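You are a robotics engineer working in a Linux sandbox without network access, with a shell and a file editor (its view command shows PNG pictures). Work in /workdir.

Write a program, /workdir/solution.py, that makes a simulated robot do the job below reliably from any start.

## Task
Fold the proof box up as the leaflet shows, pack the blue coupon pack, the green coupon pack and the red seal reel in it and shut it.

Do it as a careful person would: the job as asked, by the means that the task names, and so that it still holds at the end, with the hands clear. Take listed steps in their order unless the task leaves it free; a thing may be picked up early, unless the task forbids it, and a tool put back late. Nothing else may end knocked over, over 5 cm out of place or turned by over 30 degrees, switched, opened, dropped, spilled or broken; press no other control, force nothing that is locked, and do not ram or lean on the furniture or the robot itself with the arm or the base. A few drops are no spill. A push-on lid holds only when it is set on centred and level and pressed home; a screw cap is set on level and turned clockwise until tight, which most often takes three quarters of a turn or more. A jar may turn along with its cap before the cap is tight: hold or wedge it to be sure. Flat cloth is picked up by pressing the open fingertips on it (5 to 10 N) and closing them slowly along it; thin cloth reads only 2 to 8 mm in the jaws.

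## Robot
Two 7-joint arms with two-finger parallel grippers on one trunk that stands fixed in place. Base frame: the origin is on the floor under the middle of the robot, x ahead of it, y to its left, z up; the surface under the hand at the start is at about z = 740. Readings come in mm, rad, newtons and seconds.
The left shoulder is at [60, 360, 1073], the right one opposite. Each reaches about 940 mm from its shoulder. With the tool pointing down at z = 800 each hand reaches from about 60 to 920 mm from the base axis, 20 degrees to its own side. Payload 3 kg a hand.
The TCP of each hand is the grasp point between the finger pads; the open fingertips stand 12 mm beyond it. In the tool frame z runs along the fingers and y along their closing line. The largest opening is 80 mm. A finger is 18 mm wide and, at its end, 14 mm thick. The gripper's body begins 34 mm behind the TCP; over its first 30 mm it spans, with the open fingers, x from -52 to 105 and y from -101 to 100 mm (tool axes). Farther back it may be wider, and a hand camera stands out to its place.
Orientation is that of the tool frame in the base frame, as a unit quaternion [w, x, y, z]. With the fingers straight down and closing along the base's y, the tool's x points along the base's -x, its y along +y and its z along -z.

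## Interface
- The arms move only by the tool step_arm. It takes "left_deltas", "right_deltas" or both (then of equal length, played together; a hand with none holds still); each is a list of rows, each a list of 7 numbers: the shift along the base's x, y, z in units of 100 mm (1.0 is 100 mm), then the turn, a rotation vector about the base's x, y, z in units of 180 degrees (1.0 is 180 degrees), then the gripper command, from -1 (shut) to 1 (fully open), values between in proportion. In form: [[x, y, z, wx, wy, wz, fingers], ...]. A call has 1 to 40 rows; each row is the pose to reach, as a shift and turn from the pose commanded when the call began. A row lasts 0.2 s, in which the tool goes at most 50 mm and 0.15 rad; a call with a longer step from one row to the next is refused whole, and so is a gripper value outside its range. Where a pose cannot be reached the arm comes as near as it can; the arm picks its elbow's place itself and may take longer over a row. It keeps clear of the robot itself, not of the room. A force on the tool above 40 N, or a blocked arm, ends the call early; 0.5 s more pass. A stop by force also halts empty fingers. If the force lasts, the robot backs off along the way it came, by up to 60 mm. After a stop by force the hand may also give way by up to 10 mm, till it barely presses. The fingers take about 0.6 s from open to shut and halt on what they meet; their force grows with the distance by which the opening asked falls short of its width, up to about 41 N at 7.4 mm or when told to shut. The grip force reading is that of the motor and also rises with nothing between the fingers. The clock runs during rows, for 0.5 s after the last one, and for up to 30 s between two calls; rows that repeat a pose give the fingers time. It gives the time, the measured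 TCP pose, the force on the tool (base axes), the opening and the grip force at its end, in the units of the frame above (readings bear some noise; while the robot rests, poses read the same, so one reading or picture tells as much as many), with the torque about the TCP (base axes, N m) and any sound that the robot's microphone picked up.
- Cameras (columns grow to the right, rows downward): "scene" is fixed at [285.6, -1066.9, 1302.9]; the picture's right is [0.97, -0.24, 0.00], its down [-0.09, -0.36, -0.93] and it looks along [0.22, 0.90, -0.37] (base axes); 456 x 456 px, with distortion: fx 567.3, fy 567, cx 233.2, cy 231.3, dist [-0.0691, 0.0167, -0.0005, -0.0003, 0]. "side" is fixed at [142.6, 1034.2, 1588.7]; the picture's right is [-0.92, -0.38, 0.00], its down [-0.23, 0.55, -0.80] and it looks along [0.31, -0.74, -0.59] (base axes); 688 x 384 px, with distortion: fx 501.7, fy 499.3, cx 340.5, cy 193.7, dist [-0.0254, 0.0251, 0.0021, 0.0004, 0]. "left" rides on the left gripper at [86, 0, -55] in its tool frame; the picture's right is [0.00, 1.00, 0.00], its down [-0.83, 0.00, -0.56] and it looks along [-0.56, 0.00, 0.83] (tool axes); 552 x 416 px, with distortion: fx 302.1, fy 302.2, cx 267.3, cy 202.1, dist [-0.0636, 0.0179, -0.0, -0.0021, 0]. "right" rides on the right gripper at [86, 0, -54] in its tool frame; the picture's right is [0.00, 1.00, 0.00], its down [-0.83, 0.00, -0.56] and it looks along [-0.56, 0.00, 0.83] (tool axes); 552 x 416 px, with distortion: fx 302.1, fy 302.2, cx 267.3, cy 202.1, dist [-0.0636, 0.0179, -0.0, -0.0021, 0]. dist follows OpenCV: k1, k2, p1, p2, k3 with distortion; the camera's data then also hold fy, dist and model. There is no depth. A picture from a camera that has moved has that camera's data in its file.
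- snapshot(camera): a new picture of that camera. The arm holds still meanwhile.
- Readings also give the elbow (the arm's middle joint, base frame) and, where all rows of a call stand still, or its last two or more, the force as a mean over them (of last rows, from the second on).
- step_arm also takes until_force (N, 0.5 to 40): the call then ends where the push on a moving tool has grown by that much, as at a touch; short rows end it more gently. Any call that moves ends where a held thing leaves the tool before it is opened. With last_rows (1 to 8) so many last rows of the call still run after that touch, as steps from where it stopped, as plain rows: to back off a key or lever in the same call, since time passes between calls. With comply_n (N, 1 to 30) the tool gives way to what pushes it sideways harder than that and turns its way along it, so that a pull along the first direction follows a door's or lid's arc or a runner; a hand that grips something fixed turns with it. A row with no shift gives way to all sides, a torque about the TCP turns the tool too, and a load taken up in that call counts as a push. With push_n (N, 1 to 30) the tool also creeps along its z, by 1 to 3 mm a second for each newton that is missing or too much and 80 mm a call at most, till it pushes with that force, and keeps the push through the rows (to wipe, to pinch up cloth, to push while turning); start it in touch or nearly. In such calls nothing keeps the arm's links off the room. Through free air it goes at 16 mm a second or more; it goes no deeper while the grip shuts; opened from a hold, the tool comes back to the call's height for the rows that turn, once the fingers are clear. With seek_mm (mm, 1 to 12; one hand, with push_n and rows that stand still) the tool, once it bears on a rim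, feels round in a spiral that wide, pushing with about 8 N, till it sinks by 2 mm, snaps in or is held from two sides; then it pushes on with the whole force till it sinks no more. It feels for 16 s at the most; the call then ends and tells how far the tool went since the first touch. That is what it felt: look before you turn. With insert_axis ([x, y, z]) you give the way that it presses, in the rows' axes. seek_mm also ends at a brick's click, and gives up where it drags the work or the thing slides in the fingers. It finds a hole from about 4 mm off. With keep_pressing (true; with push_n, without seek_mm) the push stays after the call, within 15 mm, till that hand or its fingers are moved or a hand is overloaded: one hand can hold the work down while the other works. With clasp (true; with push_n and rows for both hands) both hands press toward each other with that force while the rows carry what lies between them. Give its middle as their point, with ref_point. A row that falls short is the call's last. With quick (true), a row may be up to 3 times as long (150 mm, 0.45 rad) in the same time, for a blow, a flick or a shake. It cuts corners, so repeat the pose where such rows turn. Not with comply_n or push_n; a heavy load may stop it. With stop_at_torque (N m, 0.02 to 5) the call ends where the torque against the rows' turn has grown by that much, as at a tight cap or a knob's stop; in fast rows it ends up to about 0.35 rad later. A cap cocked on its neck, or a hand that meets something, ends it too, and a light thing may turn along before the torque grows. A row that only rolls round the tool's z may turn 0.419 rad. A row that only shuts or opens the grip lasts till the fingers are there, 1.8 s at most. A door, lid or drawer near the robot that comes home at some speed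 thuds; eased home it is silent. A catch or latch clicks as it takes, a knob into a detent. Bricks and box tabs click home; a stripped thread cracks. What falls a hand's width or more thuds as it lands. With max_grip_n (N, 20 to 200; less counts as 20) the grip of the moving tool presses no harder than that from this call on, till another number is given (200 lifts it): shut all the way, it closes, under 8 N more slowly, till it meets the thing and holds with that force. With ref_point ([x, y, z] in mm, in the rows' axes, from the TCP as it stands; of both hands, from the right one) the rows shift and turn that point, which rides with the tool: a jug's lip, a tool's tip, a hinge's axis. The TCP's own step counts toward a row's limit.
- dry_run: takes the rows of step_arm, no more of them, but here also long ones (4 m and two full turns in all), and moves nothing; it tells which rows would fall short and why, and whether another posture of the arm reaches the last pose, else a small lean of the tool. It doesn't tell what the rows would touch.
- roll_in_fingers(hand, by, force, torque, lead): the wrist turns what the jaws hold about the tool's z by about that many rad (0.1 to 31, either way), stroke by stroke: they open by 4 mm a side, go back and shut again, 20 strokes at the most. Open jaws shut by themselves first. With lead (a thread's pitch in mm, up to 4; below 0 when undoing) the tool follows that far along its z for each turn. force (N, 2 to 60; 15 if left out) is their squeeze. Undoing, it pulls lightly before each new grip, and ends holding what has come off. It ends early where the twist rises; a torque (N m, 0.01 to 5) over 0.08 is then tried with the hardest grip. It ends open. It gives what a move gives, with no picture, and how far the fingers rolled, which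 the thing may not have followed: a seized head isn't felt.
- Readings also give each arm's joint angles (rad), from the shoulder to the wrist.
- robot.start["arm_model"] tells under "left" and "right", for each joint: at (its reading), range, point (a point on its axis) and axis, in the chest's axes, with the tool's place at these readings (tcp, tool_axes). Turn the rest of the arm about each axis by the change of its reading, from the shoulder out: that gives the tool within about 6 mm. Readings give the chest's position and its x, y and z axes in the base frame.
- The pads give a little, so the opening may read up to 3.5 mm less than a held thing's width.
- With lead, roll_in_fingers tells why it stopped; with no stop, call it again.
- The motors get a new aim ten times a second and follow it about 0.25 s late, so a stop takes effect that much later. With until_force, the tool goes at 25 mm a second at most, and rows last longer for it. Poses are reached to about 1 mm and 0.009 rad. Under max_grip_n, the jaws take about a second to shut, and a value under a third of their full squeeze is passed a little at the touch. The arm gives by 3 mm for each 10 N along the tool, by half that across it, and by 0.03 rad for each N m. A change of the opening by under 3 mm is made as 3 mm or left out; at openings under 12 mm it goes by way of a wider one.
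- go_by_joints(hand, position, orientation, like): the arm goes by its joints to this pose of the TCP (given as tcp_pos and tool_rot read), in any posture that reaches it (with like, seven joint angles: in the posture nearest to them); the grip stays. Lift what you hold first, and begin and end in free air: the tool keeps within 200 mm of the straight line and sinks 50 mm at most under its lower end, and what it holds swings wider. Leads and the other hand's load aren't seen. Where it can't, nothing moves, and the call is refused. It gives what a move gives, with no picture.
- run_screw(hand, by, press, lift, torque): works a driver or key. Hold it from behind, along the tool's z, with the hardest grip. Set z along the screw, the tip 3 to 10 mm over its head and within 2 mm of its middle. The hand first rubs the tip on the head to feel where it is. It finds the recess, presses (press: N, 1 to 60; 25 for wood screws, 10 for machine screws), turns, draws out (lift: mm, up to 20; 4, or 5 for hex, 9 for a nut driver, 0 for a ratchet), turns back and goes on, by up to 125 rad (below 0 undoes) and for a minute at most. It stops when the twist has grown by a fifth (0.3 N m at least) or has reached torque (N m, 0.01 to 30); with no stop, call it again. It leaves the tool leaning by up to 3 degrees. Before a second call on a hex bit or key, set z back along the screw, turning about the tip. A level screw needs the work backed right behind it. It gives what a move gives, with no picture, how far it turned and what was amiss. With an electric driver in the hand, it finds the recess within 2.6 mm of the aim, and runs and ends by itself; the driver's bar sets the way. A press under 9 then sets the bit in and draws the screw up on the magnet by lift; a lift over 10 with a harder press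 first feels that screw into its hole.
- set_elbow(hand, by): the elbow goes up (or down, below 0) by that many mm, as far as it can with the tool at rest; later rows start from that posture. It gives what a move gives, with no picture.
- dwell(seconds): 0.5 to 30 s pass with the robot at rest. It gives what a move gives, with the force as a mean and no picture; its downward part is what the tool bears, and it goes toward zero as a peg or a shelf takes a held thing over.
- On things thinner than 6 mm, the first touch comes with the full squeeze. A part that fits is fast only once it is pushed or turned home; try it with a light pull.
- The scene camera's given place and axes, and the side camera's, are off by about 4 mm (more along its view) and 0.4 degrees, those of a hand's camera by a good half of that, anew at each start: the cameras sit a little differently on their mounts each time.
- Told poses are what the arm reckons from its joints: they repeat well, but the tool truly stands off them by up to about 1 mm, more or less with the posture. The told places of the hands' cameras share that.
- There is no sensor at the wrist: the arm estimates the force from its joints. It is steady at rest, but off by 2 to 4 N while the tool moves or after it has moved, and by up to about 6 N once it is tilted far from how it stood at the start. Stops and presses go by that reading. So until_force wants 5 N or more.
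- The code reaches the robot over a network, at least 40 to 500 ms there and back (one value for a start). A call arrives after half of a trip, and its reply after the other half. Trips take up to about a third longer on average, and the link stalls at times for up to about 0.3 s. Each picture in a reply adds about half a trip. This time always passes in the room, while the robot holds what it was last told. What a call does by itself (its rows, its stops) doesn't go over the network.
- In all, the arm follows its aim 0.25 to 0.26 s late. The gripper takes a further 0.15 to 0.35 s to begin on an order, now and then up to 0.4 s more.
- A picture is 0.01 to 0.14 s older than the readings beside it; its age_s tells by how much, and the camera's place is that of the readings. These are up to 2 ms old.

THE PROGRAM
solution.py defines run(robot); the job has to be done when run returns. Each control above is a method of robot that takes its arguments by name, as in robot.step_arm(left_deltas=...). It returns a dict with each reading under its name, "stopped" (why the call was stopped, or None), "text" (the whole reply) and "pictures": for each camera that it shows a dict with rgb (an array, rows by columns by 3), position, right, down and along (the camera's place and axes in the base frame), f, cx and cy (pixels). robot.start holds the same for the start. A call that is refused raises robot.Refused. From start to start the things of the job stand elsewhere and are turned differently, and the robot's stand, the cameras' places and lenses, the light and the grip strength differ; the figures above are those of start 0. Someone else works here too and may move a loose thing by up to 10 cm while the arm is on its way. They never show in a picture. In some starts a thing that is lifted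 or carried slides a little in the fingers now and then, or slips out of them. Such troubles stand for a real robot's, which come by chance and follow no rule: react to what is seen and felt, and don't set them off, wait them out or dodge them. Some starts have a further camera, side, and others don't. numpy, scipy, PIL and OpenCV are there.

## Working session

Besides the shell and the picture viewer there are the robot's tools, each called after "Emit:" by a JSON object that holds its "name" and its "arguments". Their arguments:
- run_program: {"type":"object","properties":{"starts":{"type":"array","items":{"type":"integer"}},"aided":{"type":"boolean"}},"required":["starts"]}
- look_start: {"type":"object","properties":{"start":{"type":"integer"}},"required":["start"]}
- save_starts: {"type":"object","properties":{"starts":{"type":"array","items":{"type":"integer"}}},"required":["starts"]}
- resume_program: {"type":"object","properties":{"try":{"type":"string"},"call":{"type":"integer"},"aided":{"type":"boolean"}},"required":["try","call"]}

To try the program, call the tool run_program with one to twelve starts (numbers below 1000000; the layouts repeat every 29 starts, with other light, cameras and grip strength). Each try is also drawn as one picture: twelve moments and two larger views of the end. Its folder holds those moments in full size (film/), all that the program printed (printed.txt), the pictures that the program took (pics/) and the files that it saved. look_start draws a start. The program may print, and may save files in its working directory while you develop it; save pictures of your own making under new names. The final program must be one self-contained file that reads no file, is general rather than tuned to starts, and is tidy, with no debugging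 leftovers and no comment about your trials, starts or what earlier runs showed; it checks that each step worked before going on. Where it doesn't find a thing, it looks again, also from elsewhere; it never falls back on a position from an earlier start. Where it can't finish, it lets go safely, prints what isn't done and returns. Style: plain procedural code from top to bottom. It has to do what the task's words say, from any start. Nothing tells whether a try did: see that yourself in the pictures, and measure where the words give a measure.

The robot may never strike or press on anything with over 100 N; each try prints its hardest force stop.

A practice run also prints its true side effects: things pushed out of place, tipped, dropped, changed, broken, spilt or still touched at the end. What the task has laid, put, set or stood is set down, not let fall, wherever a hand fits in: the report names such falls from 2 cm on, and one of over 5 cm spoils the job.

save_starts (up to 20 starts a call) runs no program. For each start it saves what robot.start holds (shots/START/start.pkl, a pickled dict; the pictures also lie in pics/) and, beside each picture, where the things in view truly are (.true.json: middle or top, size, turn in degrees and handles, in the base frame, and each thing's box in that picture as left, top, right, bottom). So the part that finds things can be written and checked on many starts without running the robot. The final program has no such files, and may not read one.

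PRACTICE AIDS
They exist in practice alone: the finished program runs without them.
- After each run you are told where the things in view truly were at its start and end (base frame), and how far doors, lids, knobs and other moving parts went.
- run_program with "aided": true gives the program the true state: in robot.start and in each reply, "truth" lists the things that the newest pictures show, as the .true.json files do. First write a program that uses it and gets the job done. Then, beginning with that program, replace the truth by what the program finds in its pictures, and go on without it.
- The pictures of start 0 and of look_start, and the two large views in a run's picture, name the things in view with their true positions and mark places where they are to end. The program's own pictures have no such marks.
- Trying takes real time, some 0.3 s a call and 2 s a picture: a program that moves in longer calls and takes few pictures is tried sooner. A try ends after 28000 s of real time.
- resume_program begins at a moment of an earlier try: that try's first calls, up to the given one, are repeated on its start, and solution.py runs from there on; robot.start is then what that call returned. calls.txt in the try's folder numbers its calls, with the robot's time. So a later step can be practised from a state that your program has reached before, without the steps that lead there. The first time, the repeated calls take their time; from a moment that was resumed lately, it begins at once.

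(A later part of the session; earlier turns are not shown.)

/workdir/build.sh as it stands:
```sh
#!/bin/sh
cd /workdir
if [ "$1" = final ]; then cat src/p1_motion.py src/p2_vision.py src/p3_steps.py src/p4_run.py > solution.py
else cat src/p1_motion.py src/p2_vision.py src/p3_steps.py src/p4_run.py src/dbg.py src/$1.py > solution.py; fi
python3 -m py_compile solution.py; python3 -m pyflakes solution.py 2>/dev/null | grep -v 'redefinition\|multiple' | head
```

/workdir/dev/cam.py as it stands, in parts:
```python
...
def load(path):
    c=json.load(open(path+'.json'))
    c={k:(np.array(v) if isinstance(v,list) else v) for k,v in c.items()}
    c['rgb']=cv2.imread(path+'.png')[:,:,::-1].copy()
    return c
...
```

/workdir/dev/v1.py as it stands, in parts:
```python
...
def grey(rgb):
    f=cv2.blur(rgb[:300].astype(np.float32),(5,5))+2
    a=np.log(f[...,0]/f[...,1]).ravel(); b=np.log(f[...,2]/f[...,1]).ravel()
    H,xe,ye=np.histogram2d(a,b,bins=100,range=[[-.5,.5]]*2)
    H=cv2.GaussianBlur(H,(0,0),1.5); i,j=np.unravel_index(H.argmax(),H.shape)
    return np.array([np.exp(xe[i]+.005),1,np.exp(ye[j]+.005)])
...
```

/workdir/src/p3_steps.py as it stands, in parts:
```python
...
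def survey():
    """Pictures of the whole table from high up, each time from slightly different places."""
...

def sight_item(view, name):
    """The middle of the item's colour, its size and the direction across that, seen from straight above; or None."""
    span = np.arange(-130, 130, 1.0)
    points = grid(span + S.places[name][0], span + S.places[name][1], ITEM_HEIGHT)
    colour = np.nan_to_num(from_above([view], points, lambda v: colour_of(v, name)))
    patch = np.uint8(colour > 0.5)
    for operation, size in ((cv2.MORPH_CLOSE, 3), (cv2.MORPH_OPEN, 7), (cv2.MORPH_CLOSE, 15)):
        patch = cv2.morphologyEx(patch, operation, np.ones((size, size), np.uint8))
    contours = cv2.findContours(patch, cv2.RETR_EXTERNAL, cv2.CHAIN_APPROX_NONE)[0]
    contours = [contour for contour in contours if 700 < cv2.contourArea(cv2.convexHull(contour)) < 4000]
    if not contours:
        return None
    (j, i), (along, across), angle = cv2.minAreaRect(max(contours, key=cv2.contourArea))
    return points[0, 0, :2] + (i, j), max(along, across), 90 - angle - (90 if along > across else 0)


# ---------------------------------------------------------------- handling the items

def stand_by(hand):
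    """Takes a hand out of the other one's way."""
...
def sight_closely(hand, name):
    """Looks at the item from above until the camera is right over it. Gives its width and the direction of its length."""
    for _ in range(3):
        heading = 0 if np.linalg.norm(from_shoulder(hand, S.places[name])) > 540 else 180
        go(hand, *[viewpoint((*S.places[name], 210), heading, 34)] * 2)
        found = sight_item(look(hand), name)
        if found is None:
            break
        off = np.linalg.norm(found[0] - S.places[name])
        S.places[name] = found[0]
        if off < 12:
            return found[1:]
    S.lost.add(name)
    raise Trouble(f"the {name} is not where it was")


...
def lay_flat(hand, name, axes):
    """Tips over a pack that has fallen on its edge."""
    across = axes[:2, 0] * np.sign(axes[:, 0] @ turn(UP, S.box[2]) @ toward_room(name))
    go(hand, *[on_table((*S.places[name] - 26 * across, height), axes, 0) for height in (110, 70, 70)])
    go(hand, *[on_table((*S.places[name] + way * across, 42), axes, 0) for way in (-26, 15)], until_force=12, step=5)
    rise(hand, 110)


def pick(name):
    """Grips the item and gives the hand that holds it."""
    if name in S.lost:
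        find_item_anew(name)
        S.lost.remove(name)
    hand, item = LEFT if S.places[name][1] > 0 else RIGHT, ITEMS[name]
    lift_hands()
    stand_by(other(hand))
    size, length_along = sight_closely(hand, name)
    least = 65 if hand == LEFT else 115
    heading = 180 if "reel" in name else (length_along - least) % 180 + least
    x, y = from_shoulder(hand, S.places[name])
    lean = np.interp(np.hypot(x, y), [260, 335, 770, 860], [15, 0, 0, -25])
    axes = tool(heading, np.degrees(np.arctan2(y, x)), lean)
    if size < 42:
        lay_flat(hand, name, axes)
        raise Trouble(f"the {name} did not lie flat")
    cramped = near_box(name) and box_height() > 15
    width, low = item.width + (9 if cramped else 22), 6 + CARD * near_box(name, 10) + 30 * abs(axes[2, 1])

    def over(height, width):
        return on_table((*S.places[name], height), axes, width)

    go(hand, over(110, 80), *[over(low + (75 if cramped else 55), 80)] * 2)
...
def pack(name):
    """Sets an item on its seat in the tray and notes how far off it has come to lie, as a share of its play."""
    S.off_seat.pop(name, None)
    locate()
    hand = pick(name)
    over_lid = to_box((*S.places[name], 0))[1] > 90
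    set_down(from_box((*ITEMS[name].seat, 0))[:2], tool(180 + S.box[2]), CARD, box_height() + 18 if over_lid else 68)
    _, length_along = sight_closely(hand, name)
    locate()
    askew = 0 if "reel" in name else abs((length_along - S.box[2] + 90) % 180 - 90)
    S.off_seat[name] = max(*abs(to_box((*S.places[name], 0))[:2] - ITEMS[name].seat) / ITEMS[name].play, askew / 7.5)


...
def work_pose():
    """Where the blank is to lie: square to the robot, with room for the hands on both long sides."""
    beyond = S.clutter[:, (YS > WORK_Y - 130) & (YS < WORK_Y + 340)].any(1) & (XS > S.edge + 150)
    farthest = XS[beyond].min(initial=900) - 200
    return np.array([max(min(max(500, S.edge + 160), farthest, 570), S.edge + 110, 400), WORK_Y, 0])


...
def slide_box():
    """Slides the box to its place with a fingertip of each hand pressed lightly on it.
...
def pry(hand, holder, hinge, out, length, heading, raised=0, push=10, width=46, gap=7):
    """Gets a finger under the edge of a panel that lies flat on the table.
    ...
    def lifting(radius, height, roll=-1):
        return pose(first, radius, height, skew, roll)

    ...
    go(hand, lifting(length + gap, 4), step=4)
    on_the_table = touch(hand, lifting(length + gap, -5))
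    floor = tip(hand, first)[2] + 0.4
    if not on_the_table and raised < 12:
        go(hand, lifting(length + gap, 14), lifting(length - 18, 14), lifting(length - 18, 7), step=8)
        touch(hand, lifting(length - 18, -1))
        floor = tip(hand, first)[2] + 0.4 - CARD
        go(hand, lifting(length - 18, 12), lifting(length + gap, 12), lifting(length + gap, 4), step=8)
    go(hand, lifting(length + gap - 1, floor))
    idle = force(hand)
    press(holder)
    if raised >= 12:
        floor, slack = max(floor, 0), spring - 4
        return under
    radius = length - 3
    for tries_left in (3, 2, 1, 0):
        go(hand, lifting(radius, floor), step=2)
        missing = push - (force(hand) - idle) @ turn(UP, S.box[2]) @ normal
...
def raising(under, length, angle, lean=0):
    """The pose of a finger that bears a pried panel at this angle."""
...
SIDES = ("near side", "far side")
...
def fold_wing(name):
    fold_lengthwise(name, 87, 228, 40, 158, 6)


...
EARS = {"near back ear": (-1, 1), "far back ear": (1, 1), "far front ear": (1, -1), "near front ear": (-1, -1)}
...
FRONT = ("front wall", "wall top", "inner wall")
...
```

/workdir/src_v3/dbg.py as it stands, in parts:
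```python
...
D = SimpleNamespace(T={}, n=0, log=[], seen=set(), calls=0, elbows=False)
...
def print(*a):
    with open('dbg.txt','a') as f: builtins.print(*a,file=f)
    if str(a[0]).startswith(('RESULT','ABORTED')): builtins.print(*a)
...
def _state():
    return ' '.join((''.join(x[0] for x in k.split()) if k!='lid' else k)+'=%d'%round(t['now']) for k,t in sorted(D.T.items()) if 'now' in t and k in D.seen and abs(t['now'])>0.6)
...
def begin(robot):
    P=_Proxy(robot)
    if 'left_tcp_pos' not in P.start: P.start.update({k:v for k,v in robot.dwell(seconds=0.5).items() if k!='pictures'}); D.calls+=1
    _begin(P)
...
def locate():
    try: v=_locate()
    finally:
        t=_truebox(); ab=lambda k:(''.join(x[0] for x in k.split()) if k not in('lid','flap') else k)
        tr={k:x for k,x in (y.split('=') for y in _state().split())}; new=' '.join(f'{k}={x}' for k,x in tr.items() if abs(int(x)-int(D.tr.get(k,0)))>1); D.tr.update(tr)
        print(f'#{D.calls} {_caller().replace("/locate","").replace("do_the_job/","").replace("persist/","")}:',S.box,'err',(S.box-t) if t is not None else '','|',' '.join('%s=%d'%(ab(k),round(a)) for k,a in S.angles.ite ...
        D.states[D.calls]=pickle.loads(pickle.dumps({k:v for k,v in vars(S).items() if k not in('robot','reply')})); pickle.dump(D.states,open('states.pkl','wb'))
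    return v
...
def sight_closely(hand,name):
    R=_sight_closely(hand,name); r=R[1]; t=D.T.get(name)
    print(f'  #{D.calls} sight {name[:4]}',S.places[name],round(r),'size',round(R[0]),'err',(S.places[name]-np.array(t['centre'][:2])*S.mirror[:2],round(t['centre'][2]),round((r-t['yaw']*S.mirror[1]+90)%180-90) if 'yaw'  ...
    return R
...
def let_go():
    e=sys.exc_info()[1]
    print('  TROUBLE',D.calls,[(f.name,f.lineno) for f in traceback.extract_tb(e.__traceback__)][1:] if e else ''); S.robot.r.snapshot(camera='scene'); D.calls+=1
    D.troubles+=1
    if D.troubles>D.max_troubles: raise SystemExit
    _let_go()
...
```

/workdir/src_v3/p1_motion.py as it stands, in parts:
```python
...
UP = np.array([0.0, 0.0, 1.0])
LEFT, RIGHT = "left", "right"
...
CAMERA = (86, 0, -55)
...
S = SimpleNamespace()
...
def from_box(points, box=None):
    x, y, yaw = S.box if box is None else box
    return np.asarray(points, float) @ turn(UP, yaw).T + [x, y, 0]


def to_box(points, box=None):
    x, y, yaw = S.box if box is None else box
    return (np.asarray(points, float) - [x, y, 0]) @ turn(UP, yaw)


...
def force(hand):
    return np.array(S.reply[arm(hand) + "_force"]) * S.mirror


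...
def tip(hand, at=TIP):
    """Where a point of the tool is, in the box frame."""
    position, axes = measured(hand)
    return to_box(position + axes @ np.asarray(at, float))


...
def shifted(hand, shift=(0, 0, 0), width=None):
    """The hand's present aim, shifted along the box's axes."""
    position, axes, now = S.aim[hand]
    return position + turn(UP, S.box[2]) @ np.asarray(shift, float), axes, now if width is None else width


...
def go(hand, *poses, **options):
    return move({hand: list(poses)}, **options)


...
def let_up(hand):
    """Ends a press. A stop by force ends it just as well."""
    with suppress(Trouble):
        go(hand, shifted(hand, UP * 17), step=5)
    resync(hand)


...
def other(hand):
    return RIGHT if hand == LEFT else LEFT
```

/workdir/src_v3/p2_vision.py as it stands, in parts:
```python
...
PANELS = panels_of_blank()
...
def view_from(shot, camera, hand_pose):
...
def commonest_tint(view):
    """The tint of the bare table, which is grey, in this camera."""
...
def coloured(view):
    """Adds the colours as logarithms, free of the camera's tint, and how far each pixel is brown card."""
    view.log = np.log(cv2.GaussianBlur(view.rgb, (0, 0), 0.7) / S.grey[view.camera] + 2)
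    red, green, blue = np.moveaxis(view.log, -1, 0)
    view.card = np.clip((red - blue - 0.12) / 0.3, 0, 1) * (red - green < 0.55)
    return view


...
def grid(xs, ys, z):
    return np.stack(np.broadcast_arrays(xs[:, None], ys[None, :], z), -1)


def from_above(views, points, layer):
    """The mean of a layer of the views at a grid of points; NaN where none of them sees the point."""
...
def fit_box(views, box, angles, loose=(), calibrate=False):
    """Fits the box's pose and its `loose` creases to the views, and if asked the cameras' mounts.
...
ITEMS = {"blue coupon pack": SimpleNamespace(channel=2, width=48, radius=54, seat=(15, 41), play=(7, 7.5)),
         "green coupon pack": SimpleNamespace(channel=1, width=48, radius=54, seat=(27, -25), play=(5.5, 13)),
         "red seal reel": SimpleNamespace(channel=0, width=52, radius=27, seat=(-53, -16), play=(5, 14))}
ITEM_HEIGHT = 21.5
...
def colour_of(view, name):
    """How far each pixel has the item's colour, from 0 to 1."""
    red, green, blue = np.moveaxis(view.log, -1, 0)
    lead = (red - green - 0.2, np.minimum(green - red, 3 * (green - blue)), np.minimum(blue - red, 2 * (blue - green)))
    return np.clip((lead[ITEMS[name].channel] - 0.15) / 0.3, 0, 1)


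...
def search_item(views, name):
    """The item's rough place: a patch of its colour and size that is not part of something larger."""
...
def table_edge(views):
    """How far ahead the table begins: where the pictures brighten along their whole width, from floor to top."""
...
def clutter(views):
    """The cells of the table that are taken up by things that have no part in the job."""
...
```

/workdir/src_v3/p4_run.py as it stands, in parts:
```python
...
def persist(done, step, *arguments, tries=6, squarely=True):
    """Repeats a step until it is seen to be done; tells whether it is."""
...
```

```bash
cd /workdir; grep -n snapshot runs/142_start235/calls.txt | awk -F: '{print $2}' | awk '{printf "%s(%s) ", $1,$2}'; echo; echo; grep snapshot runs/143_start241/calls.txt | awk '{printf "%s(%s) ", $1,$2}'; echo; head -5 runs/142_start235/calls.txt; sed -n 345,385p runs/142_start235/calls.txt | tr '\n' ';'
python3 - <<'E'
import glob,re
for d in sorted(glob.glob('runs/14[123]_*')):
    L=open(d+'/calls.txt').read().split('\n')
    print(d[-3:],len(L),end=' | ')
E
```

```text
2(2.6) 3(2.9) 5(5.4) 6(5.7) 8(7.5) 9(7.8) 11(11.4) 12(11.8) 15(17.1) 17(19.7) 29(37.2) 30(37.5) 33(41.5) 34(41.8) 36(44.2) 37(44.5) 39(46.4) 40(46.7) 43(51.3) 45(53.9) 57(71.5) 58(71.8) 61(75.9) 62(76.2) 64(78.6) 65(79.0) 67(80.8) 68(81.1) 71(86.1) 73(88.7) 93(129.3) 94(129.6) 96(131.2) 97(131.5) 99(135.2) 100(135.5) 102(137.3) 103(137.6) 106(142.8) 107(143.2) 140(204.5) 141(204.8) 169(256.3) 170(256.6) 211(350.5) 212(350.8) 238(390.8) 239(391.1) 264(441.4) 265(441.6) 287(475.2) 288(475.5) 290(478.8) 291(479.1) 303(512.1) 304(512.4) 313(528.4) 314(528.7) 348(586.4) 349(586.7) 382(643.2) 383(643.5) 392(659.4) 393(659.7) 426(718.4) 427(718.7) 460(776.9) 461(777.2) 470(792.6) 471(792.9) 503(851.7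) 504(852.0) 538(910.0) 539(910.3) 567(958.6) 568(958.9) 595(1008.3) 596(1008.6) 598(1010.9) 599(1011.2) 601(1014.4) 602(1014.7) 605(1021.0) 607(1024.8) 619(1050.8) 623(1058.5) 624(1058.8) 626(1060.5) 627(1060.8) 631(1070.5) 633(1074.1) 647(1102.7) 651(1110.6) 652(1110.9) 654(1112.6) 655(1112.9) 658(1118.7) 660(1121.4) 671(1140.6) 674(1144.9) 675(1145.2) 697(1178.6) 698(1178.9) 700(1181.8) 701(1182.1) 719(1232.4) 720(1232.7) 722(1235.0) 723(1235.3) 

3(3.0) 4(3.2) 6(5.3) 7(5.4) 9(6.9) 10(7.1) 12(10.1) 13(10.3) 16(15.2) 18(17.5) 30(33.5) 31(33.7) 34(37.6) 35(37.7) 37(39.8) 38(39.9) 40(41.5) 41(41.6) 44(45.5) 46(47.9) 59(65.9) 61(68.3) 81(104.9) 82(105.0) 84(106.3) 85(106.5) 87(109.8) 88(109.9) 90(111.4) 91(111.5) 94(116.4) 95(116.5) 117(146.2) 118(146.4) 149(197.9) 150(198.1) 178(246.5) 179(246.6) 220(338.6) 221(338.7) 247(375.6) 248(375.8) 257(389.0) 258(389.1) 283(435.3) 284(435.5) 306(465.1) 307(465.3) 309(468.3) 310(468.4) 322(500.2) 323(500.3) 353(547.3) 354(547.4) 382(592.1) 383(592.2) 411(639.1) 412(639.2) 414(641.2) 415(641.3) 417(644.0) 418(644.1) 422(653.2) 425(660.1) 439(687.4) 443(694.7) 444(694.9) 446(696.3) 447(696.5) 450(701.9) 452(704.2) 464(729.3) 468(736.4) 469(736.5) 471(738.0) 472(738.1) 475(743.3) 477(745.6) 489(761.1) 490(761.2) 492(762.7) 493(762.9) 496(766.7) 497(766.9) 499(769.0) 500(769.1) 502(770.6) 503(770.8) 506(775.2) 513(783.9) 514(784.0) 516(785.5) 517(785.6) 520(789.3) 521(789.4) 523(791.5) 524(791.7) 526(793.2) 527(793.3) 530(797.9) 537(806.6) 538(806.8) 540(808.2) 541(808.4) 544(812.2) 545(812.4) 547(814.5) 548(814.6) 550(816.1) 551(816.2) 554(820.2) 561(829.1) 562(829.2) 564(830.7) 565(830.8) 568(834.5) 569(834.6) 571(836.7) 572(836.9) 574(838.4) 575(838.5) 578(843.0) 585(851.7) 586(851.9) 588(853.4) 589(853.5) 592(857.1) 593(857.3) 595(859.4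) 596(859.5) 598(861.0) 599(861.2) 602(865.6) 609(874.1) 610(874.2) 612(875.7) 613(875.8) 616(879.6) 617(879.8) 619(881.9) 620(882.0) 622(883.5) 623(883.6) 626(887.6) 633(896.2) 634(896.4) 636(897.8) 637(897.9) 640(901.9) 641(902.0) 643(904.1) 644(904.2) 646(905.8) 647(905.9) 650(910.3) 657(918.9) 658(919.0) 
1 2.4 s step_arm
2 2.6 s snapshot
3 2.9 s snapshot
4 5.1 s step_arm
5 5.4 s snapshot
345 582.9 s step_arm;346 585.0 s step_arm;347 586.2 s go_by_joints;348 586.4 s snapshot;349 586.7 s snapshot;350 590.1 s step_arm;351 591.4 s step_arm;352 592.5 s step_arm;353 594.2 s step_arm;354 595.5 s step_arm;355 596.8 s step_arm;356 597.9 s step_arm;357 599.8 s step_arm;358 602.2 s step_arm;359 604.2 s step_arm;360 606.2 s step_arm;361 607.1 s step_arm;362 608.5 s step_arm;363 610.2 s step_arm;364 611.2 s step_arm;365 612.2 s step_arm;366 613.1 s step_arm;367 614.0 s step_arm;368 614.9 s step_arm;369 616.1 s step_arm;370 617.2 s step_arm;371 618.1 s step_arm;372 619.2 s step_arm;373 620.3 s step_arm;374 621.5 s step_arm;375 625.4 s step_arm;376 632.1 s dwell;377 636.0 s step_arm;378 637.5 s step_arm;379 639.4 s step_arm;380 641.7 s step_arm;381 643.0 s go_by_joints;382 643.2 s snapshot;383 643.5 s snapshot;384 646.8 s step_arm;385 648.2 s step_arm;216 484 | 217 448 | 218 548 | 219 504 | 220 453 | 221 500 | 222 466 | 223 489 | 224 479 | 225 461 | 226 470 | 227 467 | 228 462 | 229 471 | 230 533 | 231 456 | 232 464 | 233 586 | 234 450 | 235 724 | 236 491 | 237 467 | 238 525 | 239 482 | 240 456 | 241 659 | 242 499 | 243 489 | 244 498 | 
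```

```bash
cd /workdir; sed -n 1,49p src/p3_steps.py; sed -n 92,104p src/p3_steps.py; sed -n 314,355p src/p3_steps.py; grep -h "^stock" runs/1[0-4]*/dbg.txt | awk '{print $3,$4,$5,$6,$7,$8,$9}' | sort | uniq -c | sort -k2 | awk '{print}' | cut -c1-60 | awk 'NR%4==0' | head -40
```

```text
# ---------------------------------------------------------------- looking

def look_with_both(left_pose, right_pose):
    move({LEFT: [left_pose] * 2, RIGHT: [right_pose] * 2})
    straighten_arms()
    return [look(LEFT), look(RIGHT)]


def survey():
    """Pictures of the whole table from high up, each time from slightly different places."""
    lift_hands(240)
    ahead, aside = ((0, 0), (40, 50), (-30, 25))[S.surveys % 3]
    S.surveys += 1
    views = []
    for x, y, height, lean in ((400, 360, 430, 5), (440, 150, 430, 5), (400, 230, 450, 28)):
        views += look_with_both(*[viewpoint((x + ahead, side * (y + aside), height), 180, lean) for side in (1, -1)])
    return views


def find_box_anew(known=True):
    """Looks for the box all over the table and gives those views. One that was seen before cannot have turned far."""
    views = survey()
    searches = [((550, 0, S.box[2]), (300, 380, 60 if known else 180))]
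    for middle, spread in [(S.box, (160, 160, 45))] * known + searches:
        fits = []
        for choice in S.unsure[0] if S.unsure else [{}]:
            angles = {**S.angles, **choice}
            fits.append(fit_box(views, search_box(views, angles, middle, spread), angles, list(choice)))
        box, angles, share = max(fits, key=lambda fit: fit[2])
        if share > 0.4:
            S.box, S.angles = box, angles
            return views
    raise Trouble("the box was not found")


def lift_hands(height=130):
    """Takes both hands straight up, clear of the box."""
    if min(tip(hand)[2] for hand in (LEFT, RIGHT)) < height - 10:
        move({hand: [shifted(hand, UP * max(0, height - tip(hand)[2]))] for hand in (LEFT, RIGHT)})


def part_hands():
    """Takes the hands apart sideways; from one behind the other, the arms would meet on their next way."""
    lack = 280 - tip(LEFT)[1] + tip(RIGHT)[1]
    if lack > 0:
        move({LEFT: [shifted(LEFT, (0, lack / 2, 0))], RIGHT: [shifted(RIGHT, (0, -lack / 2, 0))]})


def calibrate_cameras():
    """Finds how the cameras sit on the hands, from views of the flat blank from several sides."""
    views = overlook()
    for height in (270, 150):
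        views += look_with_both(viewpoint(from_box((0, 350, height)), 90, 0), viewpoint(from_box((0, -200, height)), 270, 0))
    box, _, share = fit_box(views, S.box, S.angles, calibrate=True)
    if share < 0.85:
        raise Trouble("the views of the blank do not agree")
    S.box, S.calibrated = box, True
    locate()


def lies_well(slack=1.0):
    return np.all(abs(S.box - S.goal) < np.array([7, 15, 3]) * slack)


def slide_box():
    """Slides the box to its place with a fingertip of each hand pressed lightly on it.

    A hand that moves away from the robot leans ahead, so that its fingers trail and do not dig in.
    """
    spots = np.array([(x, y, CARD) for y in range(-150, 291, 20) for x in (0, -50, 50)], float)
    if box_height() > 15:
        spots = spots[(spots[:, 0] == 0) & (spots[:, 1] > 25)]
    spots = spots[from_box(spots)[:, 0] > max(S.edge + 30, 300)]
    rights, lefts = (spots[np.linalg.norm(from_shoulder(hand, from_box(spots)), axis=1) < 760] for hand in (RIGHT, LEFT))
    pairs = [(abs(b[1] - a[1] - 360) + abs(a[1] + b[1] - 140) / 4 + abs(a[0]) + abs(b[0]), tuple(a), tuple(b))
             for a in rights for b in lefts if from_box(b)[1] - from_box(a)[1] > 130 and b[1] - a[1] > 255]
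    if not pairs:
        raise Trouble("the box is out of reach")
    spots = dict(zip((RIGHT, LEFT), min(pairs)[1:]))

    leans = {hand: 15 * (from_box(spot, S.goal)[0] > from_box(spot)[0]) for hand, spot in spots.items()}
    corners = {hand: (-9 if leans[hand] else 0, 0, 12) for hand in spots}

    def over(hand, box, height):
        return on_table(from_box((*spots[hand][:2], height), box), tool(180, 0, leans[hand]), 0, corners[hand])

    move({hand: [over(hand, S.box, 130), over(hand, S.box, 16)] for hand in spots})
    move({hand: [over(hand, S.box, 7)] for hand in spots}, step=4)
    for hand in spots:
        if not touch(hand, over(hand, S.box, -3)):
            raise Trouble("the box was not felt")
    way = [S.box + (S.goal - S.box) * t for t in np.linspace(0, 1.1, 7)]
    move({hand: [over(hand, box, tip(hand, corners[hand])[2]) for box in way[:1] * 3 + way] for hand in spots}, step=4, push_n=9)
    S.box = S.goal.copy()
    move({hand: [shifted(hand, UP * 17)] for hand in spots}, step=6)
    for hand in spots:
        resync(hand)
    locate()


# ---------------------------------------------------------------- folding

      1 [ 436. -114. 0.] edge 240.0 {'blue':
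      1 [ 440. -114. 0.] edge 246.0 {'blue':
      1 [ 460. -114. 0.] edge 290.0 {'blue':
      1 [ 476. -114. 0.] edge 294.0 {'blue':
      1 [ 480. -114. 0.] edge 294.0 {'blue':
      1 [ 496. -114. 0.] edge 298.0 {'blue':
      1 [ 500 -114 0] edge 294.0 {'blue':
      6 [ 502. -114. 0.] edge 342.0 {'blue':
      1 [ 554. -114. 0.] edge 394.0 {'blue':
      3 [ 562. -114. 0.] edge 402.0 {'blue':
```

```bash
cd /workdir; cat >> src/dbg.py <<'E'
def _rebuild(robot,call,box,**angles):
    """state of a folded tray, for tries that were run without the debug hooks"""
    D.calls=call; begin(robot); S.box=np.array(box,float)
    S.angles.update(dict.fromkeys(FRONT+SIDES,89.5)); S.angles.update(dict.fromkeys(EARS,90.0)); S.fixed.update(FRONT+SIDES+tuple(EARS))
    S.angles.update({'back wall':2,'lid':4}); S.angles.update({k.replace('_',' '):v for k,v in angles.items()}); S.clicks=2; S.wall_folded=True
    views=survey(); S.box=fit_box(views,S.box,S.angles,calibrate=True)[0]
    S.places={n:search_item(views,n) for n in ITEMS}; S.edge=table_edge(views); S.clutter=clutter(views); S.goal=work_pose()
    S.calibrated=True; locate(); print('stock: goal',S.goal,'edge',S.edge,S.places)
def _prytrace():
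    global move
    inner=move
    def traced(ways,**kw):
        r=inner(ways,**kw); f=sys._getframe()
        while f and f.f_code.co_name not in('pry','fold'): f=f.f_back
        if f and len(ways)==1 and list(ways)[0]==f.f_locals['hand']:
            h=f.f_locals['hand']; g=f; 
            if f.f_code.co_name=='pry': D.first,D.second=f.f_locals['first'],f.f_locals['second']
            S.robot.snapshot(camera='scene'); T=D.T
            print(f'   {D.calls} {f.f_code.co_name} L{f.f_lineno}','touch' if r else '','A',tip(h,D.first)[[0,2]],'B',tip(h,D.second)[[0,2]],'F',force(h),'H',force(other(h)),'llw',T['left lid wing']['now'],np.array(T['left lid wing']['centre']),np.array(T['left lid wing']['pivot']))
        return r
    move=traced
E
cat > src/t6.py <<'E'
def run(robot):
    _rebuild(robot,314,(580,-117,2))
    _prytrace()
    print('RESULT',persist(lambda: S.angles['near wing'] > 82, fold_wing, 'near wing', tries=2),_state())
E
./build.sh t6
```

```text
(no output)
```

Emit:
{"name": "resume_program", "arguments": {"try": "runs/142_start235", "call": 314, "aided": true}}

```text
start 235: the program ran to its end; ended at 668 s after 123 calls; force stops 0; side effects: none; picture: runs/144_start235/film.png
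truly, at the start (base frame, mm): proof box middle [687.0, -70.0, 741.0], turned 11.0 degrees; blue coupon pack middle [582.0, 476.0, 750.0], turned 107.0 degrees; proof box inside top [686.0, -69.0, 743.0], turned 11.0 degrees; green coupon pack middle [789.0, 371.0, 750.0], turned 68.0 degrees; red seal reel middle [589.0, -322.0, 751.0], turned 131.0 degrees; proof box lid flap middle [627.0, 241.0, 741.0], turned to 0.0 degrees (shut 90.0, open 0.0); proof box left lid wing middle [542.0, 125.0, 741.0], turned to 0.0 degrees (shut 90.0, open 0.0); proof box left front ear middle [595.0, -202.0, 741.0], turned to -0.0 degrees (shut 90.0, open 0.0); proof box front wall middle [708.0, -179.0, 741.0], turned to -0.0 degrees (shut 90.0, open 0.0); proof box lid middle [646.0, 142.0, 741.0], turned to 0.0 degrees (shut 90.0, open 0.0); proof box wall top middle [713.0, -206.0, 741.0], turned to -0.0 degrees (shut 90.0, open 0.0); proof box inner wall middle [718.0, -232.0, 741.0], turned to 0.0 degrees (shut 90.0, open 0.0); proof box left side middle [573.0, -92.0, 741.0], turned to 0.0 degrees (shut 90.0, open 0.0); proof box left back ear middle [553.0, 16.0, 741.0], turned to 0.0 degrees (shut 90.0, open 0.0); proof box right front ear middle [821.0, -159.0, 741.0], turned to -0.0 degrees (shut 90.0, open 0.0); proof box right lid wing middle [749.0, 165.0, 741.0], turned to 0.0 degrees (shut 90.0, open 0.0)
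truly, at the end (base frame, mm): proof box middle [579.0, -118.0, 741.0], turned 2.0 degrees; blue coupon pack middle [582.0, 476.0, 750.0], turned 107.0 degrees; proof box inside top [579.0, -116.0, 743.0], turned 2.0 degrees; green coupon pack middle [789.0, 371.0, 750.0], turned 68.0 degrees; red seal reel middle [587.0, -395.0, 751.0], turned 119.0 degrees; proof box wall top middle [582.0, -201.0, 789.0], turned to 93.2 degrees (shut 90.0, open 0.0); proof box inner wall middle [582.0, -197.0, 766.0], turned to 85.9 degrees (shut 90.0, open 0.0); proof box front wall middle [582.0, -204.0, 766.0], turned to 89.4 degrees (shut 90.0, open 0.0); proof box right front ear middle [644.0, -199.0, 766.0], turned to 89.6 degrees (shut 90.0, open 0.0); proof box left front ear middle [519.0, -203.0, 766.0], turned to 89.6 degrees (shut 90.0, open 0.0); proof box lid middle [573.0, 98.0, 749.0], turned to 3.4 degrees (shut 90.0, open 0.0); proof box right side middle [671.0, -115.0, 766.0], turned to 89.6 degrees (shut 90.0, open 0.0); proof box left lid wing middle [486.0, 97.0, 768.0], turned to 89.2 degrees (shut 90.0, open 0.0); proof box left side middle [488.0, -120.0, 766.0], turned to 89.6 degrees (shut 90.0, open 0.0); proof box lid flap middle [570.0, 199.0, 757.0], turned to 0.1 degrees (shut 90.0, open 0.0); proof box right lid wing middle [679.0, 105.0, 750.0], turned to 0.2 degrees (shut 90.0, open 0.0)
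truly, parts that move: proof box lid flap turns from 90 (shut) to 0 (open) degrees: 0 at the start, 0 to 2.2 on the way, 0.1 at the end; proof box left lid wing turns from 90 (shut) to 0 (open) degrees: 0 at the start, 0 to 151.3 on the way, 89.2 at the end; proof box left front ear turns from 90 (shut) to 0 (open) degrees: -0 at the start, -26 to 145.5 on the way, 89.6 at the end; proof box front wall turns from 90 (shut) to 0 (open) degrees: -0 at the start, -0 to 91.1 on the way, 89.4 at the end; proof box lid turns from 90 (shut) to 0 (open) degrees: 0 at the start, -0.1 to 32.2 on the way, 3.4 at the end; proof box wall top turns from 90 (shut) to 0 (open) degrees: -0 at the start, -0 to 97.4 on the way, 93.2 at the end; proof box inner wall turns from 90 (shut) to 0 (open) degrees: 0 at the start, 0 to 108.5 on the way, 85.9 at the end; proof box left side turns from 90 (shut) to 0 (open) degrees: 0 at the start, 0 to 145.5 on the way, 89.6 at the end
RESULT True fw=89 iw=86 lfe=90 llw=89 ls=90 lid=3 rfe=90 rs=90 wt=93
```

```bash
cd /workdir; cat runs/144_start235/dbg.txt | cut -c1-220
```

```text
#327 locate: [ 574.6 -115.2    0.8] err [1.3 0.9 0.2] | bw=1 lid=3 | TRUE fw=89 iw=86 lfe=90 ls=90 lid=3 rbe=93 rfe=90 rs=90 wt=93
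stock: goal [ 570 -114    0] edge 448.0 {'blue coupon pack': array([578. , 475.1]), 'green coupon pack': array([782.8, 373.5]), 'red seal reel': array([ 585.8, -389.4])}
   334 pry L980  A [-133.8   12.8] B [-139.2   14.1] F [0.9 0.8 1.3] H [-6.6  2.8 21.4] llw 0.2 [467. 101. 742.] [485.  99. 741.]
   336 pry L981  A [-133.8    4.7] B [-139.    6.] F [0.5 0.2 1.6] H [-6.4  2.8 21.4] llw 0.2 [467. 101. 742.] [485.  99. 741.]
   338 pry L982  A [-133.8   -5. ] B [-139.    -3.7] F [-0.4  0.1  1.3] H [-6.6  2.9 21.9] llw 0.2 [467. 101. 742.] [486.  99. 741.]
   340 pry L985  A [-108.8    8. ] B [-114.     9.3] F [0.8 0.3 1.1] H [-6.2  2.9 21.2] llw 0.2 [467. 101. 742.] [486.  99. 741.]
   342 pry L986 touch A [-109.6    3.2] B [-114.8    4.5] F [1.2 0.2 0.6] H [-6.1  2.8 21.4] llw 0.0 [467. 101. 741.] [486.  99. 741.]
   344 pry L988  A [-133.1    3.9] B [-138.5    5.3] F [0.7 0.7 1. ] H [-6.8  2.8 22.5] llw 0.0 [467. 101. 741.] [486.  99. 741.]
   346 pry L989  A [-132.    -0.1] B [-137.2    1.2] F [0.  0.3 1.9] H [-5.9  3.  20.9] llw 0.0 [467. 101. 741.] [486.  99. 741.]
   349 pry L997  A [-124.7    0.3] B [-129.6    0.9] F [-3.2 -0.5  2.1] H [-4.   1.7 20.8] llw 0.1 [468. 101. 742.] [486.  98. 741.]
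   351 pry L997  A [-123.5    0.1] B [-128.1    0.7] F [-6.4 -1.1  1.6] H [-3.8  2.  22.6] llw 0.1 [469. 101. 741.] [487.  98. 741.]
   353 pry L997  A [-122.4    0.3] B [-126.8    0.7] F [-9.9 -1.9  3.7] H [ 2.  -0.4 19.3] llw 0.0 [470. 101. 741.] [488.  98. 741.]
   355 pry L1007  A [-121.9    1.1] B [-126.4    0.2] F [-9.8 -1.   1.9] H [ 0.5  0.1 21.7] llw 1.1 [470. 101. 742.] [489.  98. 741.]
   357 pry L1007  A [-121.5    3.5] B [-126.1    0.1] F [-8.7  0.  -0.7] H [ 1.3  0.1 21.6] llw 4.3 [471. 100. 743.] [489.  98. 741.]
   359 pry L1007  A [-121.1    6.1] B [-126.1   -0.1] F [-9.4 -1.6  0.3] H [ 1.   0.1 22.4] llw 8.0 [471. 100. 744.] [489.  98. 741.]
   361 pry L1008  A [-123.9    6.3] B [-125.7   -0.3] F [-16.3  -5.5   3.7] H [ 2.2 -0.4 20.7] llw 0.3 [471. 100. 742.] [489.  98. 741.]
   363 pry L1009  A [-128.9    6.3] B [-125.4   -0.2] F [-15.9  -5.2   3.4] H [ 1.4  0.2 21.4] llw 0.3 [471. 100. 742.] [489.  98. 741.]
   365 fold L1030  A [-128.9    6.6] B [-125.5   -0.2] F [-14.   -2.7  -3.1] H [ 1.5  0.  21.5] llw 0.3 [471. 100. 742.] [489.  98. 741.]
   367 fold L1030  A [-128.9    7.3] B [-125.6   -0.1] F [-14.3  -0.9  -9. ] H [ 1.2 -0.1 21.7] llw 0.3 [471. 100. 742.] [489.  98. 741.]
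   369 fold L1030  A [-120.1   17.2] B [-115.3   10.8] F [0.7 0.2 0.5] H [ 1.1  0.2 21.7] llw 0.4 [471. 100. 742.] [489.  98. 741.]
   371 fold L1030  A [-118.3   20.5] B [-113.9   15.2] F [1.2 0.7 0.7] H [ 0.9 -0.4 21.7] llw 0.4 [471. 100. 742.] [489.  98. 741.]
   373 fold L1033  A [-58.5  13.1] B [-58.4  12.8] F [-0.4 -1.4  1.3] H [ 0.8  0.3 21.8] llw 0.4 [471. 100. 742.] [489.  98. 741.]
   376 fold L1035  A [-125.3   79.6] B [-125.4   79.6] F [0.8 0.  0.5] H [ 0.8  0.2 21.9] llw 0.4 [471. 100. 742.] [489.  98. 741.]
  #380 go_by_joints right 
#382 fold_wing/fold_lengthwise: [ 578.4 -116.1    1.3] err [1.6 1.  0. ] | bw=1 lid=3 nw=1 | TRUE 
   389 pry L980  A [-134.6   12.1] B [-139.4   13. ] F [ 1.8 -0.1  2.1] H [-5.7  2.5 21.7] llw 0.4 [468. 100. 742.] [487.  97. 741.]
   391 pry L981  A [-134.9    4.4] B [-139.7    5.2] F [-0.2  0.4  1.9] H [-5.4  2.5 21.6] llw 0.4 [468. 100. 742.] [487.  97. 741.]
   393 pry L982  A [-134.7   -4.3] B [-139.5   -3.5] F [1.4 0.3 1.3] H [-5.   2.7 21.2] llw 0.4 [468. 100. 742.] [487.  97. 741.]
   395 pry L985  A [-109.5    7.4] B [-114.3    8.2] F [ 1.3 -0.5  1.5] H [-5.2  2.5 21.1] llw 0.4 [468. 100. 742.] [487.  97. 741.]
   397 pry L986 touch A [-110.2    3.4] B [-115.     4.2] F [ 1.5 -0.5  1.5] H [-4.8  2.6 20.9] llw 0.0 [468. 100. 741.] [487.  97. 741.]
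   399 pry L988  A [-133.6    3.1] B [-138.9    4.6] F [0.9 0.7 1.5] H [-4.9  2.3 21.2] llw 0.0 [468. 100. 741.] [487.  97. 741.]
   401 pry L989  A [-133.     0.4] B [-138.3    1.9] F [0.3 0.3 1.8] H [-5.   2.3 21.4] llw 0.0 [468. 100. 741.] [487.  97. 741.]
   404 pry L997  A [-124.6    0.2] B [-129.7    1.7] F [-3.6  1.   0.7] H [-2.6  2.1 19.9] llw 0.1 [469.  99. 742.] [488.  97. 741.]
   406 pry L997  A [-123.3    0.4] B [-128.1    1.7] F [-7.4 -1.3  2.1] H [-0.9  1.5 20.4] llw 0.1 [470.  99. 742.] [489.  97. 741.]
   408 pry L997  A [-123.    0.] B [-127.8    1.2] F [-8.2 -1.4  2.3] H [-1.3  2.9 22.5] llw 0.0 [471.  99. 741.] [489.  97. 741.]
   410 pry L1007  A [-122.3    1. ] B [-127.1    0.5] F [-7.  -2.2  0.2] H [-0.1  2.7 22.1] llw 1.0 [471.  99. 742.] [490.  96. 741.]
   412 pry L1007  A [-121.8    3.5] B [-126.5    0.2] F [-6.8 -0.9 -1.6] H [ 0.7  2.1 22. ] llw 4.5 [472.  99. 743.] [490.  96. 741.]
   414 pry L1007  A [-121.4    6.4] B [-126.4    0.2] F [-6.5 -1.9 -1.1] H [ 1.1  1.9 21.8] llw 8.6 [472.  99. 744.] [490.  96. 741.]
   416 pry L1008  A [-122.     6.3] B [-122.2    0.2] F [-8.4 -2.5  2.3] H [ 0.8  2.3 21.8] llw 8.0 [472.  99. 744.] [490.  96. 741.]
   418 pry L1009  A [-125.5    6.6] B [-121.4    0.2] F [-7.2 -2.3  0.3] H [ 1.2  2.5 21.8] llw 7.9 [472.  99. 744.] [490.  96. 741.]
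   420 fold L1030  A [-125.6    8. ] B [-121.5    1.5] F [-4.7 -0.3 -1.8] H [ 1.2  2.2 21.8] llw 9.5 [472.  99. 745.] [490.  96. 741.]
   422 fold L1030  A [-124.8   11.1] B [-120.7    4.6] F [-5.6  0.2 -3.3] H [ 1.6  2.2 21.1] llw 13.8 [472.  99. 746.] [491.  96. 742.]
   424 fold L1030  A [-123.7   15.2] B [-119.8    8.7] F [-6.6  0.7 -3.9] H [ 1.5  2.2 21.8] llw 19.6 [473.  99. 748.] [491.  97. 742.]
   426 fold L1030  A [-121.8   18.2] B [-118.6   12.3] F [-5.2 -0.3 -3.3] H [ 1.2  2.6 21.8] llw 24.9 [474.  99. 749.] [491.  97. 741.]
   428 fold L1033  A [-58.2  16.3] B [-58.4  16.3] F [-0.6 -0.5  6.1] H [ 2.3  2.2 21.7] llw 151.1 [507. 100. 750.] [491.  97. 741.]
   431 fold L1035  A [-125.8   80.4] B [-125.9   80.5] F [ 0.5 -1.   0.9] H [ 2.1  2.3 21.6] llw 89.2 [491. 100. 760.] [491.  97. 741.]
  #435 go_by_joints right 
#437 fold_wing/fold_lengthwise: [ 580.6 -116.8    1.8] err [1.2 0.8 0.2] | bw=0 lid=5 nw=90 | TRUE llw=89
RESULT True fw=89 iw=86 lfe=90 llw=89 ls=90 lid=3 rfe=90 rs=90 wt=93
```

```bash
cd /workdir
cat > dev/sights.py <<'E'
import sys,glob,json,os,cv2,numpy as np
src=''.join(open(f'/workdir/src/{p}').read() for p in('p1_motion.py','p2_vision.py','p3_steps.py','p4_run.py'))
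exec(src)
def variants(view,name):
    span = np.arange(-130, 130, 1.0)
    points = grid(span + S.places[name][0], span + S.places[name][1], ITEM_HEIGHT)
    colour = np.nan_to_num(from_above([view], points, lambda v: colour_of(v, name)))
    out=[]
    for ops in (((cv2.MORPH_CLOSE, 3), (cv2.MORPH_OPEN, 7), (cv2.MORPH_CLOSE, 15)),((cv2.MORPH_CLOSE, 21), (cv2.MORPH_OPEN, 7))):
        patch = np.uint8(colour > 0.5)
        for operation, size in ops: patch = cv2.morphologyEx(patch, operation, np.ones((size, size), np.uint8))
        contours = cv2.findContours(patch, cv2.RETR_EXTERNAL, cv2.CHAIN_APPROX_NONE)[0]
        contours = [contour for contour in contours if 700 < cv2.contourArea(cv2.convexHull(contour)) < 4000]
        if not contours: out.append(None); continue
        (j, i), (along, across), angle = cv2.minAreaRect(max(contours, key=cv2.contourArea))
        out.append(np.array([i-130,j-130,min(along,across),max(along,across)]))
    return out
np.set_printoptions(precision=0,suppress=True)
R={n:[] for n in ITEMS}
for d in sorted(glob.glob('/workdir/runs/14[123]_*')):
    S.mirror=np.ones(3); S.mount={LEFT:np.zeros(6),RIGHT:np.zeros(6)}; S.grey={}
    for f in sorted(glob.glob(d+'/pics/*_[lr]*.json')):
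        if os.path.basename(f).startswith('000'): continue
        j=json.load(open(f)); cam=f.split('_')[-1][:-5]
        if cam in S.grey and not(j['along'][2]<-0.99 and abs(j['position'][2]-950)<8): continue
        j['rgb']=cv2.imread(f[:-4]+'png')[...,::-1]
        r,dn,al=map(np.array,(j['right'],j['down'],j['along']))
        axes=np.column_stack([-0.83*dn-0.56*al,r,-0.56*dn+0.83*al]); pos=np.array(j['position'])-UP*740-axes@CAMERA
        v=view_from(j,cam,(pos,axes,80))
        if cam not in S.grey: S.grey[cam]=commonest_tint(v); continue
        coloured(v)
        for n in ITEMS:
            S.places={n:v.position[:2]}; a,b=variants(v,n)
            near=[x for x in(a,b) if x is not None and np.hypot(*x[:2])<20]
            if near:
                R[n].append(a if a is not None else b)
                if 'reel' in n and (a is None or b is None or abs(a-b).max()>1.5): print(f[14:],a,b)
for n in R:
    A=np.array(R[n]); print(n,len(A),'narrow',np.percentile(A[:,2],[0,5,50,95,100]),'long',np.percentile(A[:,3],[0,5,50,95,100]))
E
python3 dev/sights.py
```

```text
143_start241/pics/558_right.json None [ 2.  0. 25. 51.]
143_start241/pics/583_right.json None [ 2.  2. 25. 51.]
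143_start241/pics/607_right.json None [ 2.  2. 25. 51.]
143_start241/pics/632_right.json None [ 0.  0. 25. 51.]
143_start241/pics/657_right.json None [ 2.  2. 25. 51.]
143_start241/pics/681_right.json None [ 2.  2. 25. 51.]
143_start241/pics/705_right.json None [ 2.  1. 24. 51.]
blue coupon pack 74 narrow [28. 28. 29. 31. 31.] long [47. 48. 49. 51. 51.]
green coupon pack 75 narrow [27. 28. 29. 30. 30.] long [47. 47. 49. 50. 50.]
red seal reel 90 narrow [24. 25. 50. 53. 54.] long [48. 49. 51. 54. 55.]
```

```bash
cd /workdir; python3 - <<'E'
p='src/p3_steps.py'; s=open(p).read()
def rep(a,b):
    global s
    assert s.count(a)==1,a
    s=s.replace(a,b)
a=s.index('def sight_item'); b=s.index('# ---------------------------------------------------------------- handling the items')
s=s[:a]+'''def sight_item(view, name):
    """The middle of the item's colour, whether the item lies flat, and the direction across that colour; or None."""
    span = np.arange(-130, 130, 1.0)
    points = grid(span + S.places[name][0], span + S.places[name][1], ITEM_HEIGHT)
    colour = np.nan_to_num(from_above([view], points, lambda v: colour_of(v, name)))
    for gap in (3, 21) if "reel" in name else (3,):  # on its rim, the reel shows only thin frames round its seals
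        patch = np.uint8(colour > 0.5)
        for operation, size in ((cv2.MORPH_CLOSE, gap), (cv2.MORPH_OPEN, 7), (cv2.MORPH_CLOSE, 15)):
            patch = cv2.morphologyEx(patch, operation, np.ones((size, size), np.uint8))
        contours = cv2.findContours(patch, cv2.RETR_EXTERNAL, cv2.CHAIN_APPROX_NONE)[0]
        contours = [contour for contour in contours if 700 < cv2.contourArea(cv2.convexHull(contour)) < 4000]
        if contours:
            (j, i), (along, across), angle = cv2.minAreaRect(max(contours, key=cv2.contourArea))
            flat = min(along, across) > 36 if "reel" in name else max(along, across) > 42
            return points[0, 0, :2] + (i, j), flat, 90 - angle - (90 if along > across else 0)
    return None


'''+s[b:]
rep('''    """Looks at the item from above until the camera is right over it. Gives its width and the direction of its length."""''',
    '''    """Looks at the item from above until the camera is right over it. Gives whether it lies flat, and its direction."""''')
rep('''    """Tips over a pack that has fallen on its edge."""''','''    """Tips over an item that has fallen on its edge."""''')
rep('''    size, length_along = sight_closely(hand, name)
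    least = 65 if hand == LEFT else 115
    heading = 180 if "reel" in name else (length_along - least) % 180 + least''','''    flat, direction = sight_closely(hand, name)
    least = 65 if hand == LEFT else 115
    heading = 180 if flat and "reel" in name else (direction - least) % 180 + least''')
rep('''    if size < 42:
        lay_flat''','''    if not flat:
        lay_flat''')
rep('''    _, length_along = sight_closely(hand, name)
    locate()
    askew = 0 if "reel" in name else abs((length_along - S.box[2] + 90) % 180 - 90)
    S.off_seat[name] = max(*abs(to_box((*S.places[name], 0))[:2] - ITEMS[name].seat) / ITEMS[name].play, askew / 7.5)
''','''    flat, direction = sight_closely(hand, name)
    locate()
    askew = 0 if "reel" in name else abs((direction - S.box[2] + 90) % 180 - 90)
    if flat:
        S.off_seat[name] = max(*abs(to_box((*S.places[name], 0))[:2] - ITEMS[name].seat) / ITEMS[name].play, askew / 7.5)
''')
rep('''    go(hand, lifting(length + gap - 1, floor))
''','''    if from_box((*hinge, 0) + normal * (length + 12))[0] < S.edge:
        floor += 0.8  # beside the table, a finger that dips below its top would catch on its edge
    go(hand, lifting(length + gap - 1, floor))
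''')
open(p,'w').write(s)
E
sed -i "s/'size',round(R\[0\])/'flat',R[0]/" src/dbg.py
cat > src/t6.py <<'E'
def run(robot):
    _rebuild(robot,314,(580,-117,2)); D.max_troubles=99
    def only_pry(name, hand, holder, hinge, length, heading, most, lean=28, seconds=6):
        under = pry(hand, holder, hinge, PANELS[name][2], length, heading, 0)
        go(hand, raising(under, length, 11), step=3)
        S.robot.snapshot(camera='scene'); t=D.T['left lid wing']
        print('RESULT x %.1f inside %.1f'%(S.box[0],from_box((-127,228,0))[0]-S.edge),'wing',t['now'],'tip',tip(hand,(9,0,12))[[0,2]],force(hand))
        go(hand, shifted(hand,(-16,0,0)),step=4); go(hand, shifted(hand,UP*60)); let_up(holder)
    global fold
    fold=only_pry
    for goal in (None,None,None,None,588,None,566,None,None):
        try:
            if goal: S.goal[0]=goal; slide_box()
            fold_wing('near wing')
        except Trouble as e: print('RESULT',e); let_go(); locate()
E
./build.sh t6
```

```text
(no output)
```

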